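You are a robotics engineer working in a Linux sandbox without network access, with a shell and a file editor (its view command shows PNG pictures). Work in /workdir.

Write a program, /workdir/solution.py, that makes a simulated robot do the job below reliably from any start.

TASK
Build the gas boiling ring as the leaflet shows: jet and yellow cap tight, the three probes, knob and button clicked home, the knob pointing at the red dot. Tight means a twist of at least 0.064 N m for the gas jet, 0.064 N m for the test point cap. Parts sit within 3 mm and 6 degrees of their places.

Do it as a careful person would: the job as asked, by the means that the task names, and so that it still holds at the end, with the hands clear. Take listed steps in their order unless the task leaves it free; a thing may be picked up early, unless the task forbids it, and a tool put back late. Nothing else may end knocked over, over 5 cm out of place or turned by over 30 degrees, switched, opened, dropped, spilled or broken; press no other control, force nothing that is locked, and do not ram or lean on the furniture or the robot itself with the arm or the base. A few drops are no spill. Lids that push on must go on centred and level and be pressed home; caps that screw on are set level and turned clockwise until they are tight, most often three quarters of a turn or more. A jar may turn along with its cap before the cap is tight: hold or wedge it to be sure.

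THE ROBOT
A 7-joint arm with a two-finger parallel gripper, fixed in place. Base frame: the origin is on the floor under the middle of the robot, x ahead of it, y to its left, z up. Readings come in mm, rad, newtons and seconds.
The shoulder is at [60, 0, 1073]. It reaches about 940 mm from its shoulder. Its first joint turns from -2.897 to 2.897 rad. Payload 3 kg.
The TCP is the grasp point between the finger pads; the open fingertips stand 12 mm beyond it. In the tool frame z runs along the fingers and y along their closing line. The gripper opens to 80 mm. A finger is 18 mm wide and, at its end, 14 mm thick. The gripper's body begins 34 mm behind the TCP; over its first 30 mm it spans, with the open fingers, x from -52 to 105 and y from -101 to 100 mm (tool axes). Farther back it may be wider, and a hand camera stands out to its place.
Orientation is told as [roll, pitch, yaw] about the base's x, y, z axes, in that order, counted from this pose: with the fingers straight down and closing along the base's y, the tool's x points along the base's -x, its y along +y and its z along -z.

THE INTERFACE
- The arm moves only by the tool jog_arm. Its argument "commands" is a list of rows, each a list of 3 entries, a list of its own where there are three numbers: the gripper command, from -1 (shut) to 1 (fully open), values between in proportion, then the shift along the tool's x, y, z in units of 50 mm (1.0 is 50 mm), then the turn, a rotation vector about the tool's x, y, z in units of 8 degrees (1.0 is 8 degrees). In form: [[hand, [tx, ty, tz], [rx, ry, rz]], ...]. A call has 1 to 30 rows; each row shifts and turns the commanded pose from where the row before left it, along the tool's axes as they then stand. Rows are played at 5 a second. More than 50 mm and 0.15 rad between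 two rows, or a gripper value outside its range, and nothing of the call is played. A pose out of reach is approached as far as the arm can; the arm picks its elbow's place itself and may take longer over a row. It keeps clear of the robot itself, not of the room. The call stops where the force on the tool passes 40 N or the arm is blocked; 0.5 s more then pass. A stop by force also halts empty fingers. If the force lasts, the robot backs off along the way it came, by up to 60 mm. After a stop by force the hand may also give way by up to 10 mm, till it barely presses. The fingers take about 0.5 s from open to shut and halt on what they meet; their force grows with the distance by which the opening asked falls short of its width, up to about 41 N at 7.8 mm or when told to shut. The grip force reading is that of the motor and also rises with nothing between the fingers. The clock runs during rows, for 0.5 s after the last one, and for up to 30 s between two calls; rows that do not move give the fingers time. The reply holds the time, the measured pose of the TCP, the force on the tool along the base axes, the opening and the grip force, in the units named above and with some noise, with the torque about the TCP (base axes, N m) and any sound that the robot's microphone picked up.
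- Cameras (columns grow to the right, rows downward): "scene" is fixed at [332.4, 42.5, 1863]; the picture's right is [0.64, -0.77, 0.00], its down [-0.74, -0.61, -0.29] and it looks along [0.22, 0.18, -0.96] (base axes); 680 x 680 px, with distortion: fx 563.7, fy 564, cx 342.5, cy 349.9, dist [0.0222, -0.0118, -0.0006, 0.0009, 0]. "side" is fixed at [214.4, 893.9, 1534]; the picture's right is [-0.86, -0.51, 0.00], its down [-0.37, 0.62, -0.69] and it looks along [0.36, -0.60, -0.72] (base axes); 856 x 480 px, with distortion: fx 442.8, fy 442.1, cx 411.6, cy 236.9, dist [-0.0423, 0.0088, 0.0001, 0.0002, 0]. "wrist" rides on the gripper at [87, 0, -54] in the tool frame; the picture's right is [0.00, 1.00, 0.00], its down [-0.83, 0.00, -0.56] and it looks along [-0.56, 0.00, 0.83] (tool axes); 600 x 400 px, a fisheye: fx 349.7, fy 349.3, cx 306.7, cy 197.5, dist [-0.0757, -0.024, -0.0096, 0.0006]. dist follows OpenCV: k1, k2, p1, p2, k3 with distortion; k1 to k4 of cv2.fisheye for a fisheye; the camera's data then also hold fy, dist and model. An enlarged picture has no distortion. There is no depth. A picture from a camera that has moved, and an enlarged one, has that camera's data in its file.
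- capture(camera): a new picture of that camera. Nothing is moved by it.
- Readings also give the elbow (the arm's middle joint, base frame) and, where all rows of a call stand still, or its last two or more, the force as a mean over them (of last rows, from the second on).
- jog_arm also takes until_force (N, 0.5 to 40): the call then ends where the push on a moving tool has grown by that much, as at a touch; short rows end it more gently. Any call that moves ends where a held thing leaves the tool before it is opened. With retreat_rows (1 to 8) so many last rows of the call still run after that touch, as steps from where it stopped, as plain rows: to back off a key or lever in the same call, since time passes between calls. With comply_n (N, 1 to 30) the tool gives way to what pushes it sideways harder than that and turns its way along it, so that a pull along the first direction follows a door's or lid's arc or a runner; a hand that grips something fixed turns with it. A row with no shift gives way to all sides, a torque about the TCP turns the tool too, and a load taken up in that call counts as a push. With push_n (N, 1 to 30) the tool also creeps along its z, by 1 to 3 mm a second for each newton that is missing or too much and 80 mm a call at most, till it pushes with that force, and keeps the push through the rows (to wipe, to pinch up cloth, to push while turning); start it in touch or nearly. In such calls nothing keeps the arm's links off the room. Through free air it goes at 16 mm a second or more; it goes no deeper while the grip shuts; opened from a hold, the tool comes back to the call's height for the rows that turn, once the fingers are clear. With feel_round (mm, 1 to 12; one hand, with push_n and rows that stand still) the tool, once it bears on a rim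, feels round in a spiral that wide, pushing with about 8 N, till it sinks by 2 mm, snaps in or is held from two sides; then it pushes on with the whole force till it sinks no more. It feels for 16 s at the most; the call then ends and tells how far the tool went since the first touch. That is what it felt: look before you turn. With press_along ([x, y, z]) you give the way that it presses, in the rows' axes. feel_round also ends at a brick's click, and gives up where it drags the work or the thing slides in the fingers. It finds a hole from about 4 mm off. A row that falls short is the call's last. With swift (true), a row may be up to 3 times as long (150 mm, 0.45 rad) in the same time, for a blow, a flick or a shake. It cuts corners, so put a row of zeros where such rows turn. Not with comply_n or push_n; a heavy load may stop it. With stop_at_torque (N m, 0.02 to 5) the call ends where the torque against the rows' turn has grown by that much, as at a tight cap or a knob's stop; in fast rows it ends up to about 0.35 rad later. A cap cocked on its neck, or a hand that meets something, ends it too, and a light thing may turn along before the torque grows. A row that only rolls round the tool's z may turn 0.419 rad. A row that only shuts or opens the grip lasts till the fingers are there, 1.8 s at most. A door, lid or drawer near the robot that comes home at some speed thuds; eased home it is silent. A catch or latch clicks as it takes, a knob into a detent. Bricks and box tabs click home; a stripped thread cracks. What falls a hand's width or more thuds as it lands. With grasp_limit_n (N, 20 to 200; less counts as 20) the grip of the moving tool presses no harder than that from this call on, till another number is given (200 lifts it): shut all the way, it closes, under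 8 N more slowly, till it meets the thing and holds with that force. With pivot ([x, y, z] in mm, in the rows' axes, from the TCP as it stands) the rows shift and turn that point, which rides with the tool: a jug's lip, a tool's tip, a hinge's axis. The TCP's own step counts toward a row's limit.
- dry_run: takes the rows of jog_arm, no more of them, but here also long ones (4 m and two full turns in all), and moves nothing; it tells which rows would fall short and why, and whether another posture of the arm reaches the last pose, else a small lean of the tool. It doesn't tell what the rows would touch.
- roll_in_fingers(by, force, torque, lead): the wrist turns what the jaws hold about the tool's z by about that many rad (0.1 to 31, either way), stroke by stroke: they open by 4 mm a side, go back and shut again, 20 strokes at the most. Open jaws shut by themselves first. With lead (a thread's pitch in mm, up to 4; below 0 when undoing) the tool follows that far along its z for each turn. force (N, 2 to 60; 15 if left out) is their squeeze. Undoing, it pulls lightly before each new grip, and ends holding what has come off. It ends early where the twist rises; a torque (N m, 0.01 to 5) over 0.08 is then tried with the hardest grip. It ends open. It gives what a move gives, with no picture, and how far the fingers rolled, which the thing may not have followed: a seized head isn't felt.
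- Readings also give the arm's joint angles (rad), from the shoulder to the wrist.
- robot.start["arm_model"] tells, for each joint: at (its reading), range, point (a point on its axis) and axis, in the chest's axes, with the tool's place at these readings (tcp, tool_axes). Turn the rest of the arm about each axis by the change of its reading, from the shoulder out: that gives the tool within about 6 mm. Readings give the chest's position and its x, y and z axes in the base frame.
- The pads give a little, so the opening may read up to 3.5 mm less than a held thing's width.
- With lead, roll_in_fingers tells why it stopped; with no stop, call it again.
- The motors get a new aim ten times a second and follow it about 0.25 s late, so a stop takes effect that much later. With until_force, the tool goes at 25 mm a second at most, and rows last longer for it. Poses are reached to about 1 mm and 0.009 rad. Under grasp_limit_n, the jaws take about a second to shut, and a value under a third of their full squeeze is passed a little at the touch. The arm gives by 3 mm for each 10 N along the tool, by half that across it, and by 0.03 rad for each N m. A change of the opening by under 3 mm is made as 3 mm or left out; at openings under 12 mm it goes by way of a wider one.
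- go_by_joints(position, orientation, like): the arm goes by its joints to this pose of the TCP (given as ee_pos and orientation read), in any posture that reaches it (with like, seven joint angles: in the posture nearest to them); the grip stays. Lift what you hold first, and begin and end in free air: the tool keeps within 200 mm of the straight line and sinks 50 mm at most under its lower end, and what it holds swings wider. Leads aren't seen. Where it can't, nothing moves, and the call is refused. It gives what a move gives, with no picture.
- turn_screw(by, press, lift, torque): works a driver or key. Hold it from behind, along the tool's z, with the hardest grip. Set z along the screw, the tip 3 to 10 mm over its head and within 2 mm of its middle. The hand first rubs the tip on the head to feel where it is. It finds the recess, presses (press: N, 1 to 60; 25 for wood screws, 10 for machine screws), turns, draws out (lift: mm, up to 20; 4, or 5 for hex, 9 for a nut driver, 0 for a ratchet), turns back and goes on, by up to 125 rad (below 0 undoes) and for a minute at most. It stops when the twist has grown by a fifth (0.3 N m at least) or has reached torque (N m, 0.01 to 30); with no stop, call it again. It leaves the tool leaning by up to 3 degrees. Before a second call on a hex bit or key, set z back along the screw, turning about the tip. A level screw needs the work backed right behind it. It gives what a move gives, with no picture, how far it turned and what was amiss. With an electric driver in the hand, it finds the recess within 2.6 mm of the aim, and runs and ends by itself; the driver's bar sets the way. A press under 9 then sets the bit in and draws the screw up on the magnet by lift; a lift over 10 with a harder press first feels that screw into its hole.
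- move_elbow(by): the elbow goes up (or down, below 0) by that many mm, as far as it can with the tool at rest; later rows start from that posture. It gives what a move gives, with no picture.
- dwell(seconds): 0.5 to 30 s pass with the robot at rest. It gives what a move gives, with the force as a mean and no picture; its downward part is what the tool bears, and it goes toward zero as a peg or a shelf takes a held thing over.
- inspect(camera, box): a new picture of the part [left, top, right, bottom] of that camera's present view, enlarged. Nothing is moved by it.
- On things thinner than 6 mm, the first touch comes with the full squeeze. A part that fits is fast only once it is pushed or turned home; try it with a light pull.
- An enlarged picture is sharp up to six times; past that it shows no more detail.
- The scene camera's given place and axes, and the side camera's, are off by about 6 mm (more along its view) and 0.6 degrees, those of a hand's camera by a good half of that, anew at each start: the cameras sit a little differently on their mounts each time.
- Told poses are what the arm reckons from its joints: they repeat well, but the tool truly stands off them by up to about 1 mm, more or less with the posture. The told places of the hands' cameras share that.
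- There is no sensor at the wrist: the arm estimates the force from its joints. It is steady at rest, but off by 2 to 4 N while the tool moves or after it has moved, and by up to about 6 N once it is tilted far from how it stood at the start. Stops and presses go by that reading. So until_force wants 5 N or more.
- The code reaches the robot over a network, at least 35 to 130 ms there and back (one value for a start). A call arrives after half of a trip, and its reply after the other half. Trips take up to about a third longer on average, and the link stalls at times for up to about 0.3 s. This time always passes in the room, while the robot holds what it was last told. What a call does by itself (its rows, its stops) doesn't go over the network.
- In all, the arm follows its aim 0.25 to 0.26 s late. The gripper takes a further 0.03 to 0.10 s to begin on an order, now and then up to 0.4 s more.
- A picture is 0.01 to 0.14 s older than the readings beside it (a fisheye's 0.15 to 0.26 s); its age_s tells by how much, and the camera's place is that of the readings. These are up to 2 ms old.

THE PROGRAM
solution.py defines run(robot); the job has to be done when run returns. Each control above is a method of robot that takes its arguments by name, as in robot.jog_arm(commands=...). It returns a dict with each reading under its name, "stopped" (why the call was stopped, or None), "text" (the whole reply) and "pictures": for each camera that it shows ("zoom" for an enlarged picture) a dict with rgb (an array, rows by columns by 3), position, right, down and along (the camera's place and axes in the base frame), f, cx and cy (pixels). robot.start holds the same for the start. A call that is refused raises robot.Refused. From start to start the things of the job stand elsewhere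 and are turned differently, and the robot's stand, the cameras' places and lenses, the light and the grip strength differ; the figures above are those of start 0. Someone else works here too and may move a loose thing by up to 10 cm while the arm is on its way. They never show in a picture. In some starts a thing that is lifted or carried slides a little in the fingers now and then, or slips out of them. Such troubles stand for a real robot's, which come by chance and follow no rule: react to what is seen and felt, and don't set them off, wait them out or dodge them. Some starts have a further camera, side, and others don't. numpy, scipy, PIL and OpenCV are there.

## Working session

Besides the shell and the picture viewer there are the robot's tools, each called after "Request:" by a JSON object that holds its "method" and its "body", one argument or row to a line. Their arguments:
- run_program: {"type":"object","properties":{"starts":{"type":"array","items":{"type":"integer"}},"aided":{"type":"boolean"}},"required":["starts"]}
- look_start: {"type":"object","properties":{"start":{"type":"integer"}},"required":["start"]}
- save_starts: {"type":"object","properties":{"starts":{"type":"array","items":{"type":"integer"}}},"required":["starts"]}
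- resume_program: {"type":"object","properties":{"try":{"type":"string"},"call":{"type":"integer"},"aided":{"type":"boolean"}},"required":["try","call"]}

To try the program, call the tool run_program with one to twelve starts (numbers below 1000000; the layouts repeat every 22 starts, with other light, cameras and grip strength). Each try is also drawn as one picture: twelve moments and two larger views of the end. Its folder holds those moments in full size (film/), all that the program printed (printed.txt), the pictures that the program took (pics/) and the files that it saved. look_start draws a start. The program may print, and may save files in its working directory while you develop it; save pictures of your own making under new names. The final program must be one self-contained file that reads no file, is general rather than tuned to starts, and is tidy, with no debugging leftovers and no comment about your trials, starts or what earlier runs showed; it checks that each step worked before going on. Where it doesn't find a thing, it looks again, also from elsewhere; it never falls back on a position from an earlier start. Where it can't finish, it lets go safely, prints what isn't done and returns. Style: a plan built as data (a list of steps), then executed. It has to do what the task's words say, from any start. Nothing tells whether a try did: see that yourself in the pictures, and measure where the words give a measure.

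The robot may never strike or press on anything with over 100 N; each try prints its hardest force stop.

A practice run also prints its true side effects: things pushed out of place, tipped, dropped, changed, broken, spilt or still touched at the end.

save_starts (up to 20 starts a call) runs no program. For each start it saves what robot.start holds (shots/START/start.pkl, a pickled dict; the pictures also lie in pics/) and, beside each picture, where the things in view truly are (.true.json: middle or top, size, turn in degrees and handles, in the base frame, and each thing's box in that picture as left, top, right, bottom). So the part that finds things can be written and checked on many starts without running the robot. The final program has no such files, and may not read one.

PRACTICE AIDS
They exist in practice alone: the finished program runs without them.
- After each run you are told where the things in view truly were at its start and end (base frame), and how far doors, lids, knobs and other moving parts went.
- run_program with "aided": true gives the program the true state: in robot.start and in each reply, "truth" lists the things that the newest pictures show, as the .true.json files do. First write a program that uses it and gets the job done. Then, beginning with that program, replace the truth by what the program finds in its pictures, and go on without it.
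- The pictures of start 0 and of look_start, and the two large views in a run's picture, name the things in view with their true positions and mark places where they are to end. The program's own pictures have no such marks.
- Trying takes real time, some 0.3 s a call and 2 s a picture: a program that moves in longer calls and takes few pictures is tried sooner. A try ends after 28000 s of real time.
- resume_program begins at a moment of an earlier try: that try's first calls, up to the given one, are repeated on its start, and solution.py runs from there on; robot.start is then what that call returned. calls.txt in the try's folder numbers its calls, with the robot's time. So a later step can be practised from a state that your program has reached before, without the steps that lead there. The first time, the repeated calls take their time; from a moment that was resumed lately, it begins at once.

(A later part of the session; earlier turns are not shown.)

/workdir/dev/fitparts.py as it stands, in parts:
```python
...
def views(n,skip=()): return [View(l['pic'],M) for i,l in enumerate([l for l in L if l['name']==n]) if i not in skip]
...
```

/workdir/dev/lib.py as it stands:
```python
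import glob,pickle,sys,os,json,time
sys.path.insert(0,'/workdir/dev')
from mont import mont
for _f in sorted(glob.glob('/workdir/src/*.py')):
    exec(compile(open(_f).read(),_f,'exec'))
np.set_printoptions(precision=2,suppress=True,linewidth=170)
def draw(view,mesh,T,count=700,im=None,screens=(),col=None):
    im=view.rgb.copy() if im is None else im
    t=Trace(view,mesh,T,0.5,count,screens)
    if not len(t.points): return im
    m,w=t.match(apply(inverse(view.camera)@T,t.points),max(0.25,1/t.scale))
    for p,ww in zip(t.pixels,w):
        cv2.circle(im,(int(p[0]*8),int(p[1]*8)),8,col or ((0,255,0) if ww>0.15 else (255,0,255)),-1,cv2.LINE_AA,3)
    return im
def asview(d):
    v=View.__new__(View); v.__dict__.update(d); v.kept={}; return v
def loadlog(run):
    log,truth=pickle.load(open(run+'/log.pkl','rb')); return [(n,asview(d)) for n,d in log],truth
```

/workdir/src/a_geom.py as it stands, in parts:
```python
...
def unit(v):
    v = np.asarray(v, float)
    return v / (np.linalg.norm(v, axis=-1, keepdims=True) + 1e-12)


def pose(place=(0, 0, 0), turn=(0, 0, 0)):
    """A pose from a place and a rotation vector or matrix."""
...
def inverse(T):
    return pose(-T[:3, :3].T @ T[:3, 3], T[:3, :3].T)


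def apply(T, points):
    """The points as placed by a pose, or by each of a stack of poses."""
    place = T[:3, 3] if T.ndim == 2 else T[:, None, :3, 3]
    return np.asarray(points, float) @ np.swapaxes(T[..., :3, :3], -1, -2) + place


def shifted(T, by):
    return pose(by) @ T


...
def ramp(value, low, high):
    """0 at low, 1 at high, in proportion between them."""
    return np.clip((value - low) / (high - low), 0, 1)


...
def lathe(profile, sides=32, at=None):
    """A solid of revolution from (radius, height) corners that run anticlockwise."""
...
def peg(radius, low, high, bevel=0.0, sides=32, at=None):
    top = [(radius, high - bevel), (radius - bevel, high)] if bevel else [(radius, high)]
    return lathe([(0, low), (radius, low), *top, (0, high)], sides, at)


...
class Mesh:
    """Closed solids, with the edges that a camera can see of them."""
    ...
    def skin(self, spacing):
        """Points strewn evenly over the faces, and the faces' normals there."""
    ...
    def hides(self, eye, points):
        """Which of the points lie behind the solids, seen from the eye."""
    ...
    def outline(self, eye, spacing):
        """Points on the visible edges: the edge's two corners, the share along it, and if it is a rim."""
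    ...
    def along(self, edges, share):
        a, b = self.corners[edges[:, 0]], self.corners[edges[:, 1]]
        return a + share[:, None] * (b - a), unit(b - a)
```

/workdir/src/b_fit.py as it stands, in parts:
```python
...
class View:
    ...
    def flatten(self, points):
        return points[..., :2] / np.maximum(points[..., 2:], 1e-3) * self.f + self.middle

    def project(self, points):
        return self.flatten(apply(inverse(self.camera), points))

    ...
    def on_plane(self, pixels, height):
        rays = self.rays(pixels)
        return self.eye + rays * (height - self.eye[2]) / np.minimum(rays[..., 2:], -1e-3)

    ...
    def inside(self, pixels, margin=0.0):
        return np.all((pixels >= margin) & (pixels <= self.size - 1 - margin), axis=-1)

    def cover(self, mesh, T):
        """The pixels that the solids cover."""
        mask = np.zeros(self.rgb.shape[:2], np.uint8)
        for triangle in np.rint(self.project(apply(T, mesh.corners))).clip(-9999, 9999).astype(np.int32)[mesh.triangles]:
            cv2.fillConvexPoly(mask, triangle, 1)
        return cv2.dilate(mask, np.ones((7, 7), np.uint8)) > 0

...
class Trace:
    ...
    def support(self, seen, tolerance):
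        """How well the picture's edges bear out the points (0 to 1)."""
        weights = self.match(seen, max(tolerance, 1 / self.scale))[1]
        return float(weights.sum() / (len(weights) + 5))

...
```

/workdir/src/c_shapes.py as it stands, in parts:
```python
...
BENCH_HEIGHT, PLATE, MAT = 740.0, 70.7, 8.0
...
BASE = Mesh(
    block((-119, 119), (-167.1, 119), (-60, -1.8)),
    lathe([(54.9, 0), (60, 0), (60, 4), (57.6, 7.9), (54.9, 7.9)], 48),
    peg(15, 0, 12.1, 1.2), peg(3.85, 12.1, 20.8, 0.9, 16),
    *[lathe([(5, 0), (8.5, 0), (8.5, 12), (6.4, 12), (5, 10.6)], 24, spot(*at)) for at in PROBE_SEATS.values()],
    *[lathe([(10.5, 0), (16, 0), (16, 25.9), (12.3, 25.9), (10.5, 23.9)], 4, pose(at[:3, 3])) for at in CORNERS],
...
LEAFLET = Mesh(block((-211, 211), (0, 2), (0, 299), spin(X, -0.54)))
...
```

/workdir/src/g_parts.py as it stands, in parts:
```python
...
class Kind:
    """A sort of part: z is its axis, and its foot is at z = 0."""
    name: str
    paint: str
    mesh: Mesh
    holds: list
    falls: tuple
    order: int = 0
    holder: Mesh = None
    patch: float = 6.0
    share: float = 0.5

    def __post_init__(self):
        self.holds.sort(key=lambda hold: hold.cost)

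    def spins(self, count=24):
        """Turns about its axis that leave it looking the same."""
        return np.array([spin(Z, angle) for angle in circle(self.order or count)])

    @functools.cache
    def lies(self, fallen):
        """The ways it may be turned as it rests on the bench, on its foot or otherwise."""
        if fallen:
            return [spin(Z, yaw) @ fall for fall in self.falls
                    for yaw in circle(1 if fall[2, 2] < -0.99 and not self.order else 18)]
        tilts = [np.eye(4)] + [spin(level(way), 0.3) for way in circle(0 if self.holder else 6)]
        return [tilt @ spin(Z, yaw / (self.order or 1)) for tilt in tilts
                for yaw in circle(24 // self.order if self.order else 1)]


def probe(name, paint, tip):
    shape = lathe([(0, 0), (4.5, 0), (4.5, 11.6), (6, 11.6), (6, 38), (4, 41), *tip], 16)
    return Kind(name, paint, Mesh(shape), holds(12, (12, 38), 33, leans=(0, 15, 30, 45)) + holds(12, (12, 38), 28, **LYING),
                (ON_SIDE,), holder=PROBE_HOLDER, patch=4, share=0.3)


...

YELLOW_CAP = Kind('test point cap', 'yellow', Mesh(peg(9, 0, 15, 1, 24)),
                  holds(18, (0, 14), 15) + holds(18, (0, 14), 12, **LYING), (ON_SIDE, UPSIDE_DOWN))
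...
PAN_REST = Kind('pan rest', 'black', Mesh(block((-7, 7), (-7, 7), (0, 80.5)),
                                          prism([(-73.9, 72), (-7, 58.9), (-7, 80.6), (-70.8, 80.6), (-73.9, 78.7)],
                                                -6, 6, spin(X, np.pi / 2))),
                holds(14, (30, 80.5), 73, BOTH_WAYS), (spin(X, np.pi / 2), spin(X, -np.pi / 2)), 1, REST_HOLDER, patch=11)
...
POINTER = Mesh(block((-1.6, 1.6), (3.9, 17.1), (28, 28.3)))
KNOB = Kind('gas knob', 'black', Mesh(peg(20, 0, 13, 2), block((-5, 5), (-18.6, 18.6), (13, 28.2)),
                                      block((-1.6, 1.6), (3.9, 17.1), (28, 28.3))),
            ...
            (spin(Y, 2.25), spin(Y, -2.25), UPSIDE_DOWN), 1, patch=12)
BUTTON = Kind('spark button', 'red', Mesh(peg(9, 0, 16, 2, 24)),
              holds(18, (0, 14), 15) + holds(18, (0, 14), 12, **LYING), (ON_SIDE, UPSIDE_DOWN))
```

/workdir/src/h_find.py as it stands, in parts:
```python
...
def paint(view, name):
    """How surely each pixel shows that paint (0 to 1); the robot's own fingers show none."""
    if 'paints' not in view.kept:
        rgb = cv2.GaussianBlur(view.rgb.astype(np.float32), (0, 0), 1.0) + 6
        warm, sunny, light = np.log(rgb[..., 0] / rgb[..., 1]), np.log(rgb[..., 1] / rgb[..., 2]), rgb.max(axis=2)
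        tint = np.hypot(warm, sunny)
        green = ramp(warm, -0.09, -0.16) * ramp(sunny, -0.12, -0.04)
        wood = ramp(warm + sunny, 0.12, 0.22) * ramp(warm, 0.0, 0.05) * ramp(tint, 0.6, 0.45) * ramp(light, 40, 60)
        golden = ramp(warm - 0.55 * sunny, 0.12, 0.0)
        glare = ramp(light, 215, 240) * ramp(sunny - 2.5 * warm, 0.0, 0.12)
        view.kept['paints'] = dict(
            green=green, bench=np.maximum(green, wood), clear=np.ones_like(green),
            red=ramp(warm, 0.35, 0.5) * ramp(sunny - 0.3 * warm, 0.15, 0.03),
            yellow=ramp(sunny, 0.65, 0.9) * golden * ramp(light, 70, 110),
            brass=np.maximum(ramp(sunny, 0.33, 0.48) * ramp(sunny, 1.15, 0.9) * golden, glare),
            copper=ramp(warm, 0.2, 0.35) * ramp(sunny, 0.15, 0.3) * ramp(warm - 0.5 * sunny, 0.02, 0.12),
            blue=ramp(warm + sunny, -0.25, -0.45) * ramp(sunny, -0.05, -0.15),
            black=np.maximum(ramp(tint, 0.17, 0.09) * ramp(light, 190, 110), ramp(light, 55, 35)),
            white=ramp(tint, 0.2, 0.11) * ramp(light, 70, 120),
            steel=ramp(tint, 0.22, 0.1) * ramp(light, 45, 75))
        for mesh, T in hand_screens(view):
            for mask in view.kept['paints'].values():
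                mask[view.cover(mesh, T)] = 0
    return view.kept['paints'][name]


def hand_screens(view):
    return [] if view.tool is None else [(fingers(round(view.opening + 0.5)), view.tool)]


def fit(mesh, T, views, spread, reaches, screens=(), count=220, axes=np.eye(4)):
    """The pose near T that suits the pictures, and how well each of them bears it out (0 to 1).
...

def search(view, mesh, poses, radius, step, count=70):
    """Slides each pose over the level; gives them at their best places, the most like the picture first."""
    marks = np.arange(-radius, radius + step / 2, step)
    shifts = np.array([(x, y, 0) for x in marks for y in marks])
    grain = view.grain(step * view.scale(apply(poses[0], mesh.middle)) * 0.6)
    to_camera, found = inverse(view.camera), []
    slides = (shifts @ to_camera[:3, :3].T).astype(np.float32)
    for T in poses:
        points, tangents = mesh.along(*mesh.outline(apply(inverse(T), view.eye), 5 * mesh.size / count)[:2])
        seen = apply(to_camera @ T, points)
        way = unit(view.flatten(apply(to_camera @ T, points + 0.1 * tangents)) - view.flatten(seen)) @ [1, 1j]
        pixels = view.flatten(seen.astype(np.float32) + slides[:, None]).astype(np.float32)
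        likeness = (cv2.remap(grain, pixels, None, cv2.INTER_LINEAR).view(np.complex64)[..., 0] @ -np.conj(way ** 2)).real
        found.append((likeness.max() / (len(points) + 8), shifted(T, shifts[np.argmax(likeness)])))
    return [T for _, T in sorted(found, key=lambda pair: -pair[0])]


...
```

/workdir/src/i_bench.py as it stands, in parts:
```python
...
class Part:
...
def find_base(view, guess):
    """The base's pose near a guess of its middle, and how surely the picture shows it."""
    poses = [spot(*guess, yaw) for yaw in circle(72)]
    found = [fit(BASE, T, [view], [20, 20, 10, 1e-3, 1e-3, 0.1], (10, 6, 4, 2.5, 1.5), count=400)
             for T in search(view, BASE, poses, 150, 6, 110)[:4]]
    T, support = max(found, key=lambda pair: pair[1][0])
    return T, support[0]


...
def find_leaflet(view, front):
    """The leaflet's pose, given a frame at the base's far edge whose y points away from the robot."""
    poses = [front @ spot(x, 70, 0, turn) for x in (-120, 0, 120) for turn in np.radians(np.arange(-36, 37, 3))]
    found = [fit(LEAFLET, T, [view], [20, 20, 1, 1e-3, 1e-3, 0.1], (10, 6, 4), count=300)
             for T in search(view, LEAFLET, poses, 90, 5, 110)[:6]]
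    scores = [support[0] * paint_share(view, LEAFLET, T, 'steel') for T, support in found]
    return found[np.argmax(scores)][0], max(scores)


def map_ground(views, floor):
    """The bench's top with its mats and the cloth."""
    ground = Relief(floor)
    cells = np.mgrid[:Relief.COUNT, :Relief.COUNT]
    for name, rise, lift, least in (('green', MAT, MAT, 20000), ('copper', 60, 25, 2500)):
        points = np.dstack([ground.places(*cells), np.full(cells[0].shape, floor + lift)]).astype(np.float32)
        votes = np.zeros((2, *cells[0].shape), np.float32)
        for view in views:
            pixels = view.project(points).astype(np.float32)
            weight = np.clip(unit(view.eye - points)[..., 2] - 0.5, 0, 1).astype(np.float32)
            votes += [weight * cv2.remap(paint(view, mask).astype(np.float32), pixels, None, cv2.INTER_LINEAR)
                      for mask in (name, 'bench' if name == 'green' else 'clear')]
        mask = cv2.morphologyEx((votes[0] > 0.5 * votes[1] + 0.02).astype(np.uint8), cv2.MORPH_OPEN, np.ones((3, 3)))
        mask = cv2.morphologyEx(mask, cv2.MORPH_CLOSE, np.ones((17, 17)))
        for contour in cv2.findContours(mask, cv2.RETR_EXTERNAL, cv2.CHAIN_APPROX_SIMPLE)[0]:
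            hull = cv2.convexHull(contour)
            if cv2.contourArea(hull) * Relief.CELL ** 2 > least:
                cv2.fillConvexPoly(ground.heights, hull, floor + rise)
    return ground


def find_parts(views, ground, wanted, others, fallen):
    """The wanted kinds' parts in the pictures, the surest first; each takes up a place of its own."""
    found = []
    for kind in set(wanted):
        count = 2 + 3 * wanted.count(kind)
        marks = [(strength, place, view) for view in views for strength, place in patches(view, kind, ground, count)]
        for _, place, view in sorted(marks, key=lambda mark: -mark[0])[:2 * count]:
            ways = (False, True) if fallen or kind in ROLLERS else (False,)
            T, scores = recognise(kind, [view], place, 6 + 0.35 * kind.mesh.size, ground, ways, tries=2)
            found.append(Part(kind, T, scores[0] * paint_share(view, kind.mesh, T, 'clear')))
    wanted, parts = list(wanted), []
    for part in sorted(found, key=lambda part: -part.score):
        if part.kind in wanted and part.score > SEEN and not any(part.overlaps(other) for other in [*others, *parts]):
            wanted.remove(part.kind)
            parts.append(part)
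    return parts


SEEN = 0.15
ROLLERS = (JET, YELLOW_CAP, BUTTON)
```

View /workdir/v/a.png

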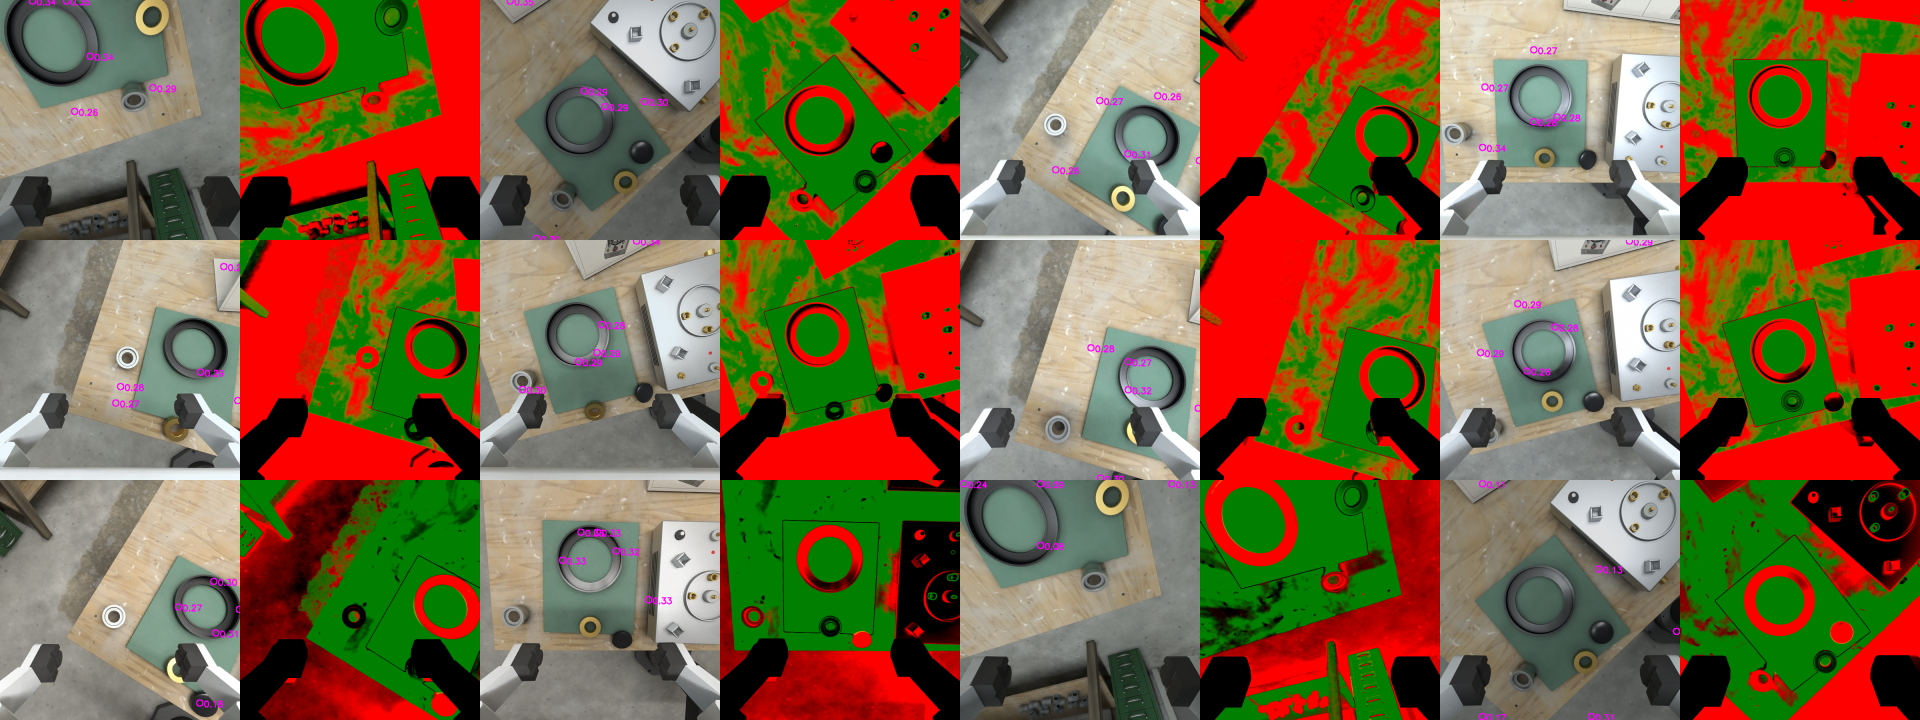

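```bash
cd /workdir; python - <<'EOF'
p='/workdir/src/h_find.py'; s=open(p).read()
i=s.index('def search(')
s=s[:i]+'''def search(view, mesh, poses, radius, step, colour='clear', share=0.5):
    """Slides each pose over the level; gives (score, pose) at the best place of each, the highest first."""
    marks = np.linspace(-radius, radius, 2 * round(radius / step) + 1)
    shifts = np.stack(np.meshgrid(marks, marks, 0), axis=-1).reshape(-1, 3)
    grain = view.grain(step * view.scale(apply(poses[0], mesh.middle)) * 0.6)
    to_camera, found = inverse(view.camera), []
    slides = (shifts @ to_camera[:3, :3].T).astype(np.float32)[:, None]

    def swept(picture, points):
        pixels = view.flatten(points.astype(np.float32) + slides).astype(np.float32)
        return cv2.remap(picture, pixels, None, cv2.INTER_LINEAR)

    for T in poses:
        spacing = mesh.size / (14 if mesh.size < 150 else 22)
        points, tangents = mesh.along(*mesh.outline(apply(inverse(T), view.eye), spacing)[:2])
        seen = apply(to_camera @ T, points)
        way = unit(view.flatten(apply(to_camera @ T, points + 0.1 * tangents)) - view.flatten(seen)) @ [1, 1j]
        edges = (swept(grain, seen).view(np.complex64)[..., 0] @ -np.conj(way ** 2)).real / (len(points) + 8)
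        painted = swept(paint(view, colour), apply(to_camera @ T, mesh.core(30))).mean(axis=1)
        scores = (edges + 0.08) * ramp(painted, 0, 1.4 * share)
        found.append((scores.max(), shifted(T, shifts[np.argmax(scores)])))
    return sorted(found, key=lambda pair: -pair[0])


def paint_share(view, mesh, T, name, screens=()):
    """How much of what the picture shows of the solids has that paint."""
    points = apply(T, mesh.core(300))
    for screen, S in [*screens, *hand_screens(view)]:
        points = points[~screen.hides(apply(inverse(S), view.eye), apply(inverse(S), points))]
    pixels = view.project(points)
    columns, rows = np.rint(pixels[view.inside(pixels)]).astype(int).T
    return float(paint(view, name)[rows, columns].sum() / (len(rows) + 10))


def resting(kind, turn, place, ground):
    """The part so turned, with its middle over the place, as low as it can lie there."""
    drop = np.min(apply(turn, kind.mesh.corners - kind.mesh.middle)[:, 2])
    height = ground.support(place)
    if 0.5 < turn[2, 2] < 0.99 and height < ground.floor + 2 * MAT:
        height = ground.floor
    return pose((*place[:2], height - drop)) @ turn @ pose(-kind.mesh.middle)


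def sweep(view, kind, ground, turns):
    """The part's likeliest pose in each block of the pictured bench that has its paint: (score, pose)."""
    block_size, found = 56.0, []
    middle = view.on_plane(view.size / 2, ground.floor)
    for i, j in itertools.product(range(-6, 7), repeat=2):
        place = middle + block_size * np.array([i, j, 0])
        pixel, scale = view.project(place + kind.mesh.middle[2] * Z), view.scale(place)
        if not view.inside(pixel) or ground.support(place) > ground.floor + 30:
            continue
        half = (block_size + kind.mesh.size) * scale / 2
        window = tuple(slice(max(int(at - half), 0), int(at + half)) for at in pixel[::-1])
        if (paint(view, 'bench')[window].mean() > 0.2
                and paint(view, kind.paint)[window].sum() > 0.015 * (kind.mesh.size * scale) ** 2 * kind.share):
            poses = [resting(kind, turn, place, ground) for turn in turns]
            step = np.clip(kind.mesh.size / 20, 1.5, 3)
            found.append(search(view, kind.mesh, poses, block_size / 2, step, kind.paint, kind.share)[0])
    return found


def likeness(kind, T, views, supports, screens=()):
    """How surely each picture shows that part at that pose."""
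    shares = np.array([paint_share(view, kind.mesh, T, kind.paint, screens) for view in views])
    return supports * ramp(shares, 0.03, kind.share)


def recognise(kind, views, place, radius, ground, fallen, known=(), tries=4):
    """The part's likeliest pose near the place, and how surely each picture shows it; the last one leads."""
    view, found = views[-1], []
    fine = max(1.5 / view.scale(place), 0.6)
    step = max(radius / 12, fine)
    starts = list(known)
    for way in fallen:
        poses = [resting(kind, turn, place, ground) for turn in kind.lies(way)]
        starts += [T for _, T in search(view, kind.mesh, poses, radius, step, kind.paint, kind.share)[:tries]]
    for T in starts:
        lean = 0.03 if kind.holder and T[2, 2] > 0.9 else 0.12
        spread = [5, 5, 1.5 if len(views) == 1 else 4, lean, lean, 0.2]
        T, supports = fit(kind.mesh, T, views, spread, np.geomspace(max(2 * step, 3), fine, 4), count=160)
        found.append((T, likeness(kind, T, views, supports)))
    return max(found, key=lambda pair: pair[1].mean() + pair[1][-1] + 0.06 * (pair[0][2, 2] > 0.85))
'''
s=s.replace('''        view.kept['paints'] = dict(''','''        paints = dict(''').replace('''        for mesh, T in hand_screens(view):
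            for mask in view.kept['paints'].values():
                mask[view.cover(mesh, T)] = 0
''','''        clear = np.prod([~view.cover(*screen) for screen in hand_screens(view)], axis=0)
        view.kept['paints'] = {key: (mask * clear).astype(np.float32) for key, mask in paints.items()}
''')
open(p,'w').write(s)
p='/workdir/src/a_geom.py'; s=open(p).read()
s=s.replace('''    @functools.cache
    def cloud(self''','''    @functools.cache
    def core(self, count):
        """So many points just under the faces."""
        points, normals = self.skin(self.size / 40)
        return (points - normals)[np.linspace(0, len(points) - 1, count).astype(int)]

    @functools.cache
    def cloud(self''')
open(p,'w').write(s)
p='/workdir/src/g_parts.py'; s=open(p).read()
import re
s=re.sub(r', patch=\d+','',s).replace("    patch: float = 6.0\n","")
s=s.replace("Mesh(peg(9, 0, 15, 1, 24))","Mesh(bored(9, 15, 1))").replace("Mesh(peg(9, 0, 16, 2, 24))","Mesh(bored(9, 16, 2))").replace("Mesh(peg(20, 0, 13, 2),","Mesh(bored(20, 13, 2),")
s=s.replace('''def probe(name''','''def bored(radius, height, bevel):
    return lathe([(0, 10), (4.3, 10), (4.3, 1), (5.3, 0), (radius, 0), (radius, height - bevel),
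                  (radius - bevel, height), (0, height)], 24)


def probe(name''')
open(p,'w').write(s)
p='/workdir/src/i_bench.py'; s=open(p).read()
s=s.replace("for T in search(view, BASE, poses, 150, 6, 110)[:4]","for _, T in search(view, BASE, poses, 150, 6)[:4]").replace("for T in search(view, LEAFLET, poses, 90, 5, 110)[:6]","for _, T in search(view, LEAFLET, poses, 90, 5, 'steel')[:6]")
s=s.replace("paint(view, mask).astype(np.float32)","paint(view, mask)")
i=s.index("        count = 2 + 3 * wanted"); j=s.index("    wanted, parts = list(wanted), []")
s=s[:i]+'''        turns = kind.lies(False)[:24 if kind is PAN_REST else 1] + (kind.lies(True) if fallen else [])
        marks = [(score, apply(T, kind.mesh.middle), view) for view in views for score, T in sweep(view, kind, ground, turns)]
        tried = []
        for _, place, view in sorted(marks, key=lambda mark: -mark[0]):
            fresh = all(np.linalg.norm(place - other) > 12 for other, seen_in in tried if seen_in is view)
            if fresh and len(tried) < 4 + 4 * wanted.count(kind) and not any(
                    np.linalg.norm((place - part.middle)[:2]) < part.kind.mesh.size / 2 and part.kind.paint == kind.paint
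                    and part.kind.mesh.size > 2 * kind.mesh.size for part in [*others, *found] if part.score > SURE):
                tried.append((place, view))
                ways = (False, True) if fallen or kind in ROLLERS else (False,)
                T, scores = recognise(kind, [view], place, 12, ground, ways, tries=2)
                found.append(Part(kind, T, scores[0] * paint_share(view, kind.mesh, T, 'clear')))
'''+s[j:]
s=s.replace("for kind in set(wanted):","for kind in sorted(set(wanted), key=lambda kind: -kind.mesh.size):").replace("SEEN = 0.15","SEEN, SURE = 0.15, 0.4")
open(p,'w').write(s)
EOF
python dev/t3.py
```

```text
3_start0 base 0.41 0.36 [-0.24  0.84 21.96] 0.4 [-0.57  0.94  5.3 ] leaf 0.52 [-68. 184. -71.] [ 3.3  0.8  1.7 26. ]
    16 er cap:0.63/2/1  bezel:0.61/1/1 button:0.59/1/2 l ring:0.57/2/0 e ring:0.56/1/0 s knob:0.54/1/2 burner:0.50/1/0 YELLOW:0.48/1 n rest:0.46/2/-2 n rest:0.46/1/-1 n rest:0.45/981/-2 n rest:0.45/1/-1 couple:0.42/1/0 as jet:0.35/2/2 r body:0.27/566/8 gniter:0.25/2/0
3_start4 base 0.41 0.38 [-0.49  0.59 22.1 ] -0.1 [-2.55  1.92  4.04] leaf 0.47 [  26. -260.  -71.] [ 3.5  0.8  1.7 26.2]
    16 er cap:0.67/5/17  bezel:0.59/1/1 button:0.55/1/2 YELLOW:0.54/2 l ring:0.52/1/1 e ring:0.50/1/5 s knob:0.48/2/2 burner:0.48/2/0 n rest:0.45/2/-1 n rest:0.45/3/-1 n rest:0.45/2/-1 n rest:0.44/2/-1 r body:0.43/1/-0 as jet:0.43/1/1 gniter:0.34/1/0 couple:0.34/2/1
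_start10 base 0.42 0.34 [ 0.75  1.29 21.36] -0.6 [ 2.61 -2.36 -2.15] leaf 0.54 [-51. 234. -71.] [ 3.3  0.8  1.6 24.2]
    16 e ring:0.56/2/0  bezel:0.54/1/3 YELLOW:0.52/2 r body:0.51/3/2 l ring:0.51/2/1 button:0.50/2/3 n rest:0.48/1/-1 er cap:0.46/4/-6 n rest:0.45/2/-1 burner:0.45/3/1 n rest:0.43/1/-2 s knob:0.41/2/0 as jet:0.38/3/-0 n rest:0.34/112/-2 gniter:0.29/2/0 couple:0.21/3/1
_start14 base 0.49 0.43 [ 0.08  0.43 21.21] 0.4 [ 1.03 -0.29 -6.61] leaf 0.49 [ 72. 227. -71.] [ 3.3  0.8  1.6 22.8]
    16 er cap:0.67/6/17 l ring:0.61/2/0 r body:0.60/2/0  bezel:0.59/2/1 n rest:0.57/1/-1 s knob:0.56/2/1 YELLOW:0.52/2 n rest:0.51/1/-1 n rest:0.50/1/-1 button:0.49/2/1 e ring:0.47/3/0 burner:0.46/2/0 couple:0.42/2/1 n rest:0.40/1/-2 gniter:0.38/2/0 as jet:0.33/1/0
_start18 base 0.47 0.37 [-0.35  0.99 22.57] 0.0 [-1.39  4.19 -0.38] leaf 0.52 [-41. 218. -71.] [ 3.2  0.7  1.4 22.4]
    16 er cap:0.63/3/-1 l ring:0.60/1/0 r body:0.57/1/1  bezel:0.55/2/-0 YELLOW:0.55/2 s knob:0.54/2/2 button:0.52/2/2 n rest:0.51/4/-1 n rest:0.51/3/-2 n rest:0.49/2/-1 burner:0.49/2/0 e ring:0.45/2/-0 n rest:0.45/3/-1 gniter:0.40/2/1 as jet:0.33/386/32 couple:0.21/2/0
4_start2 base 0.41 0.35 [-0.54 -0.59 23.22] -0.3 [ 1.69 -3.24  7.39] leaf 0.56 [-31. 207. -71.] [ 3.1  0.8  1.5 21.9]
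    16 er cap:0.62/1/-0 e ring:0.59/2/0 YELLOW:0.54/20  bezel:0.53/1/0 l ring:0.53/1/1 button:0.50/1/2 n rest:0.48/2/-1 r body:0.48/1/1 s knob:0.47/2/2 burner:0.46/2/0 n rest:0.44/2/-2 n rest:0.43/2/-2 as jet:0.41/2/-0 n rest:0.38/2/-2 gniter:0.32/2/0 couple:0.31/1/0
4_start8 base 0.47 0.26 [-0.63 -0.49 26.48] -0.2 [ 3.76 -1.75  2.42] leaf 0.54 [-20. 213. -71.] [ 3.2  0.8  1.5 23.7]
    16 er cap:0.58/2/14 button:0.57/4/2 e ring:0.56/5/2 YELLOW:0.52/20 l ring:0.52/5/3  bezel:0.49/5/1 s knob:0.48/4/3 r body:0.48/5/1 n rest:0.47/5/-2 burner:0.46/5/0 n rest:0.45/5/-2 n rest:0.42/5/-1 n rest:0.40/5/-2 couple:0.36/5/0 gniter:0.34/5/0 as jet:0.27/5/-1
4_start9 base 0.43 0.35 [-1.46 -0.07 21.98] -0.2 [ 0.33 -0.43  5.84] leaf 0.54 [ -72. -272.  -71.] [ 3.2  0.7  1.5 23. ]
    16  bezel:0.58/1/3 l ring:0.56/1/0 button:0.56/1/2 e ring:0.55/2/0 r body:0.53/1/2 burner:0.48/1/0 n rest:0.48/3/-2 er cap:0.48/1/-6 s knob:0.47/2/-2 n rest:0.45/2/-2 YELLOW:0.44/91 as jet:0.41/3/-1 gniter:0.38/1/0 couple:0.36/2/0 n rest:0.34/399/-2 n rest:0.32/367/-2
```

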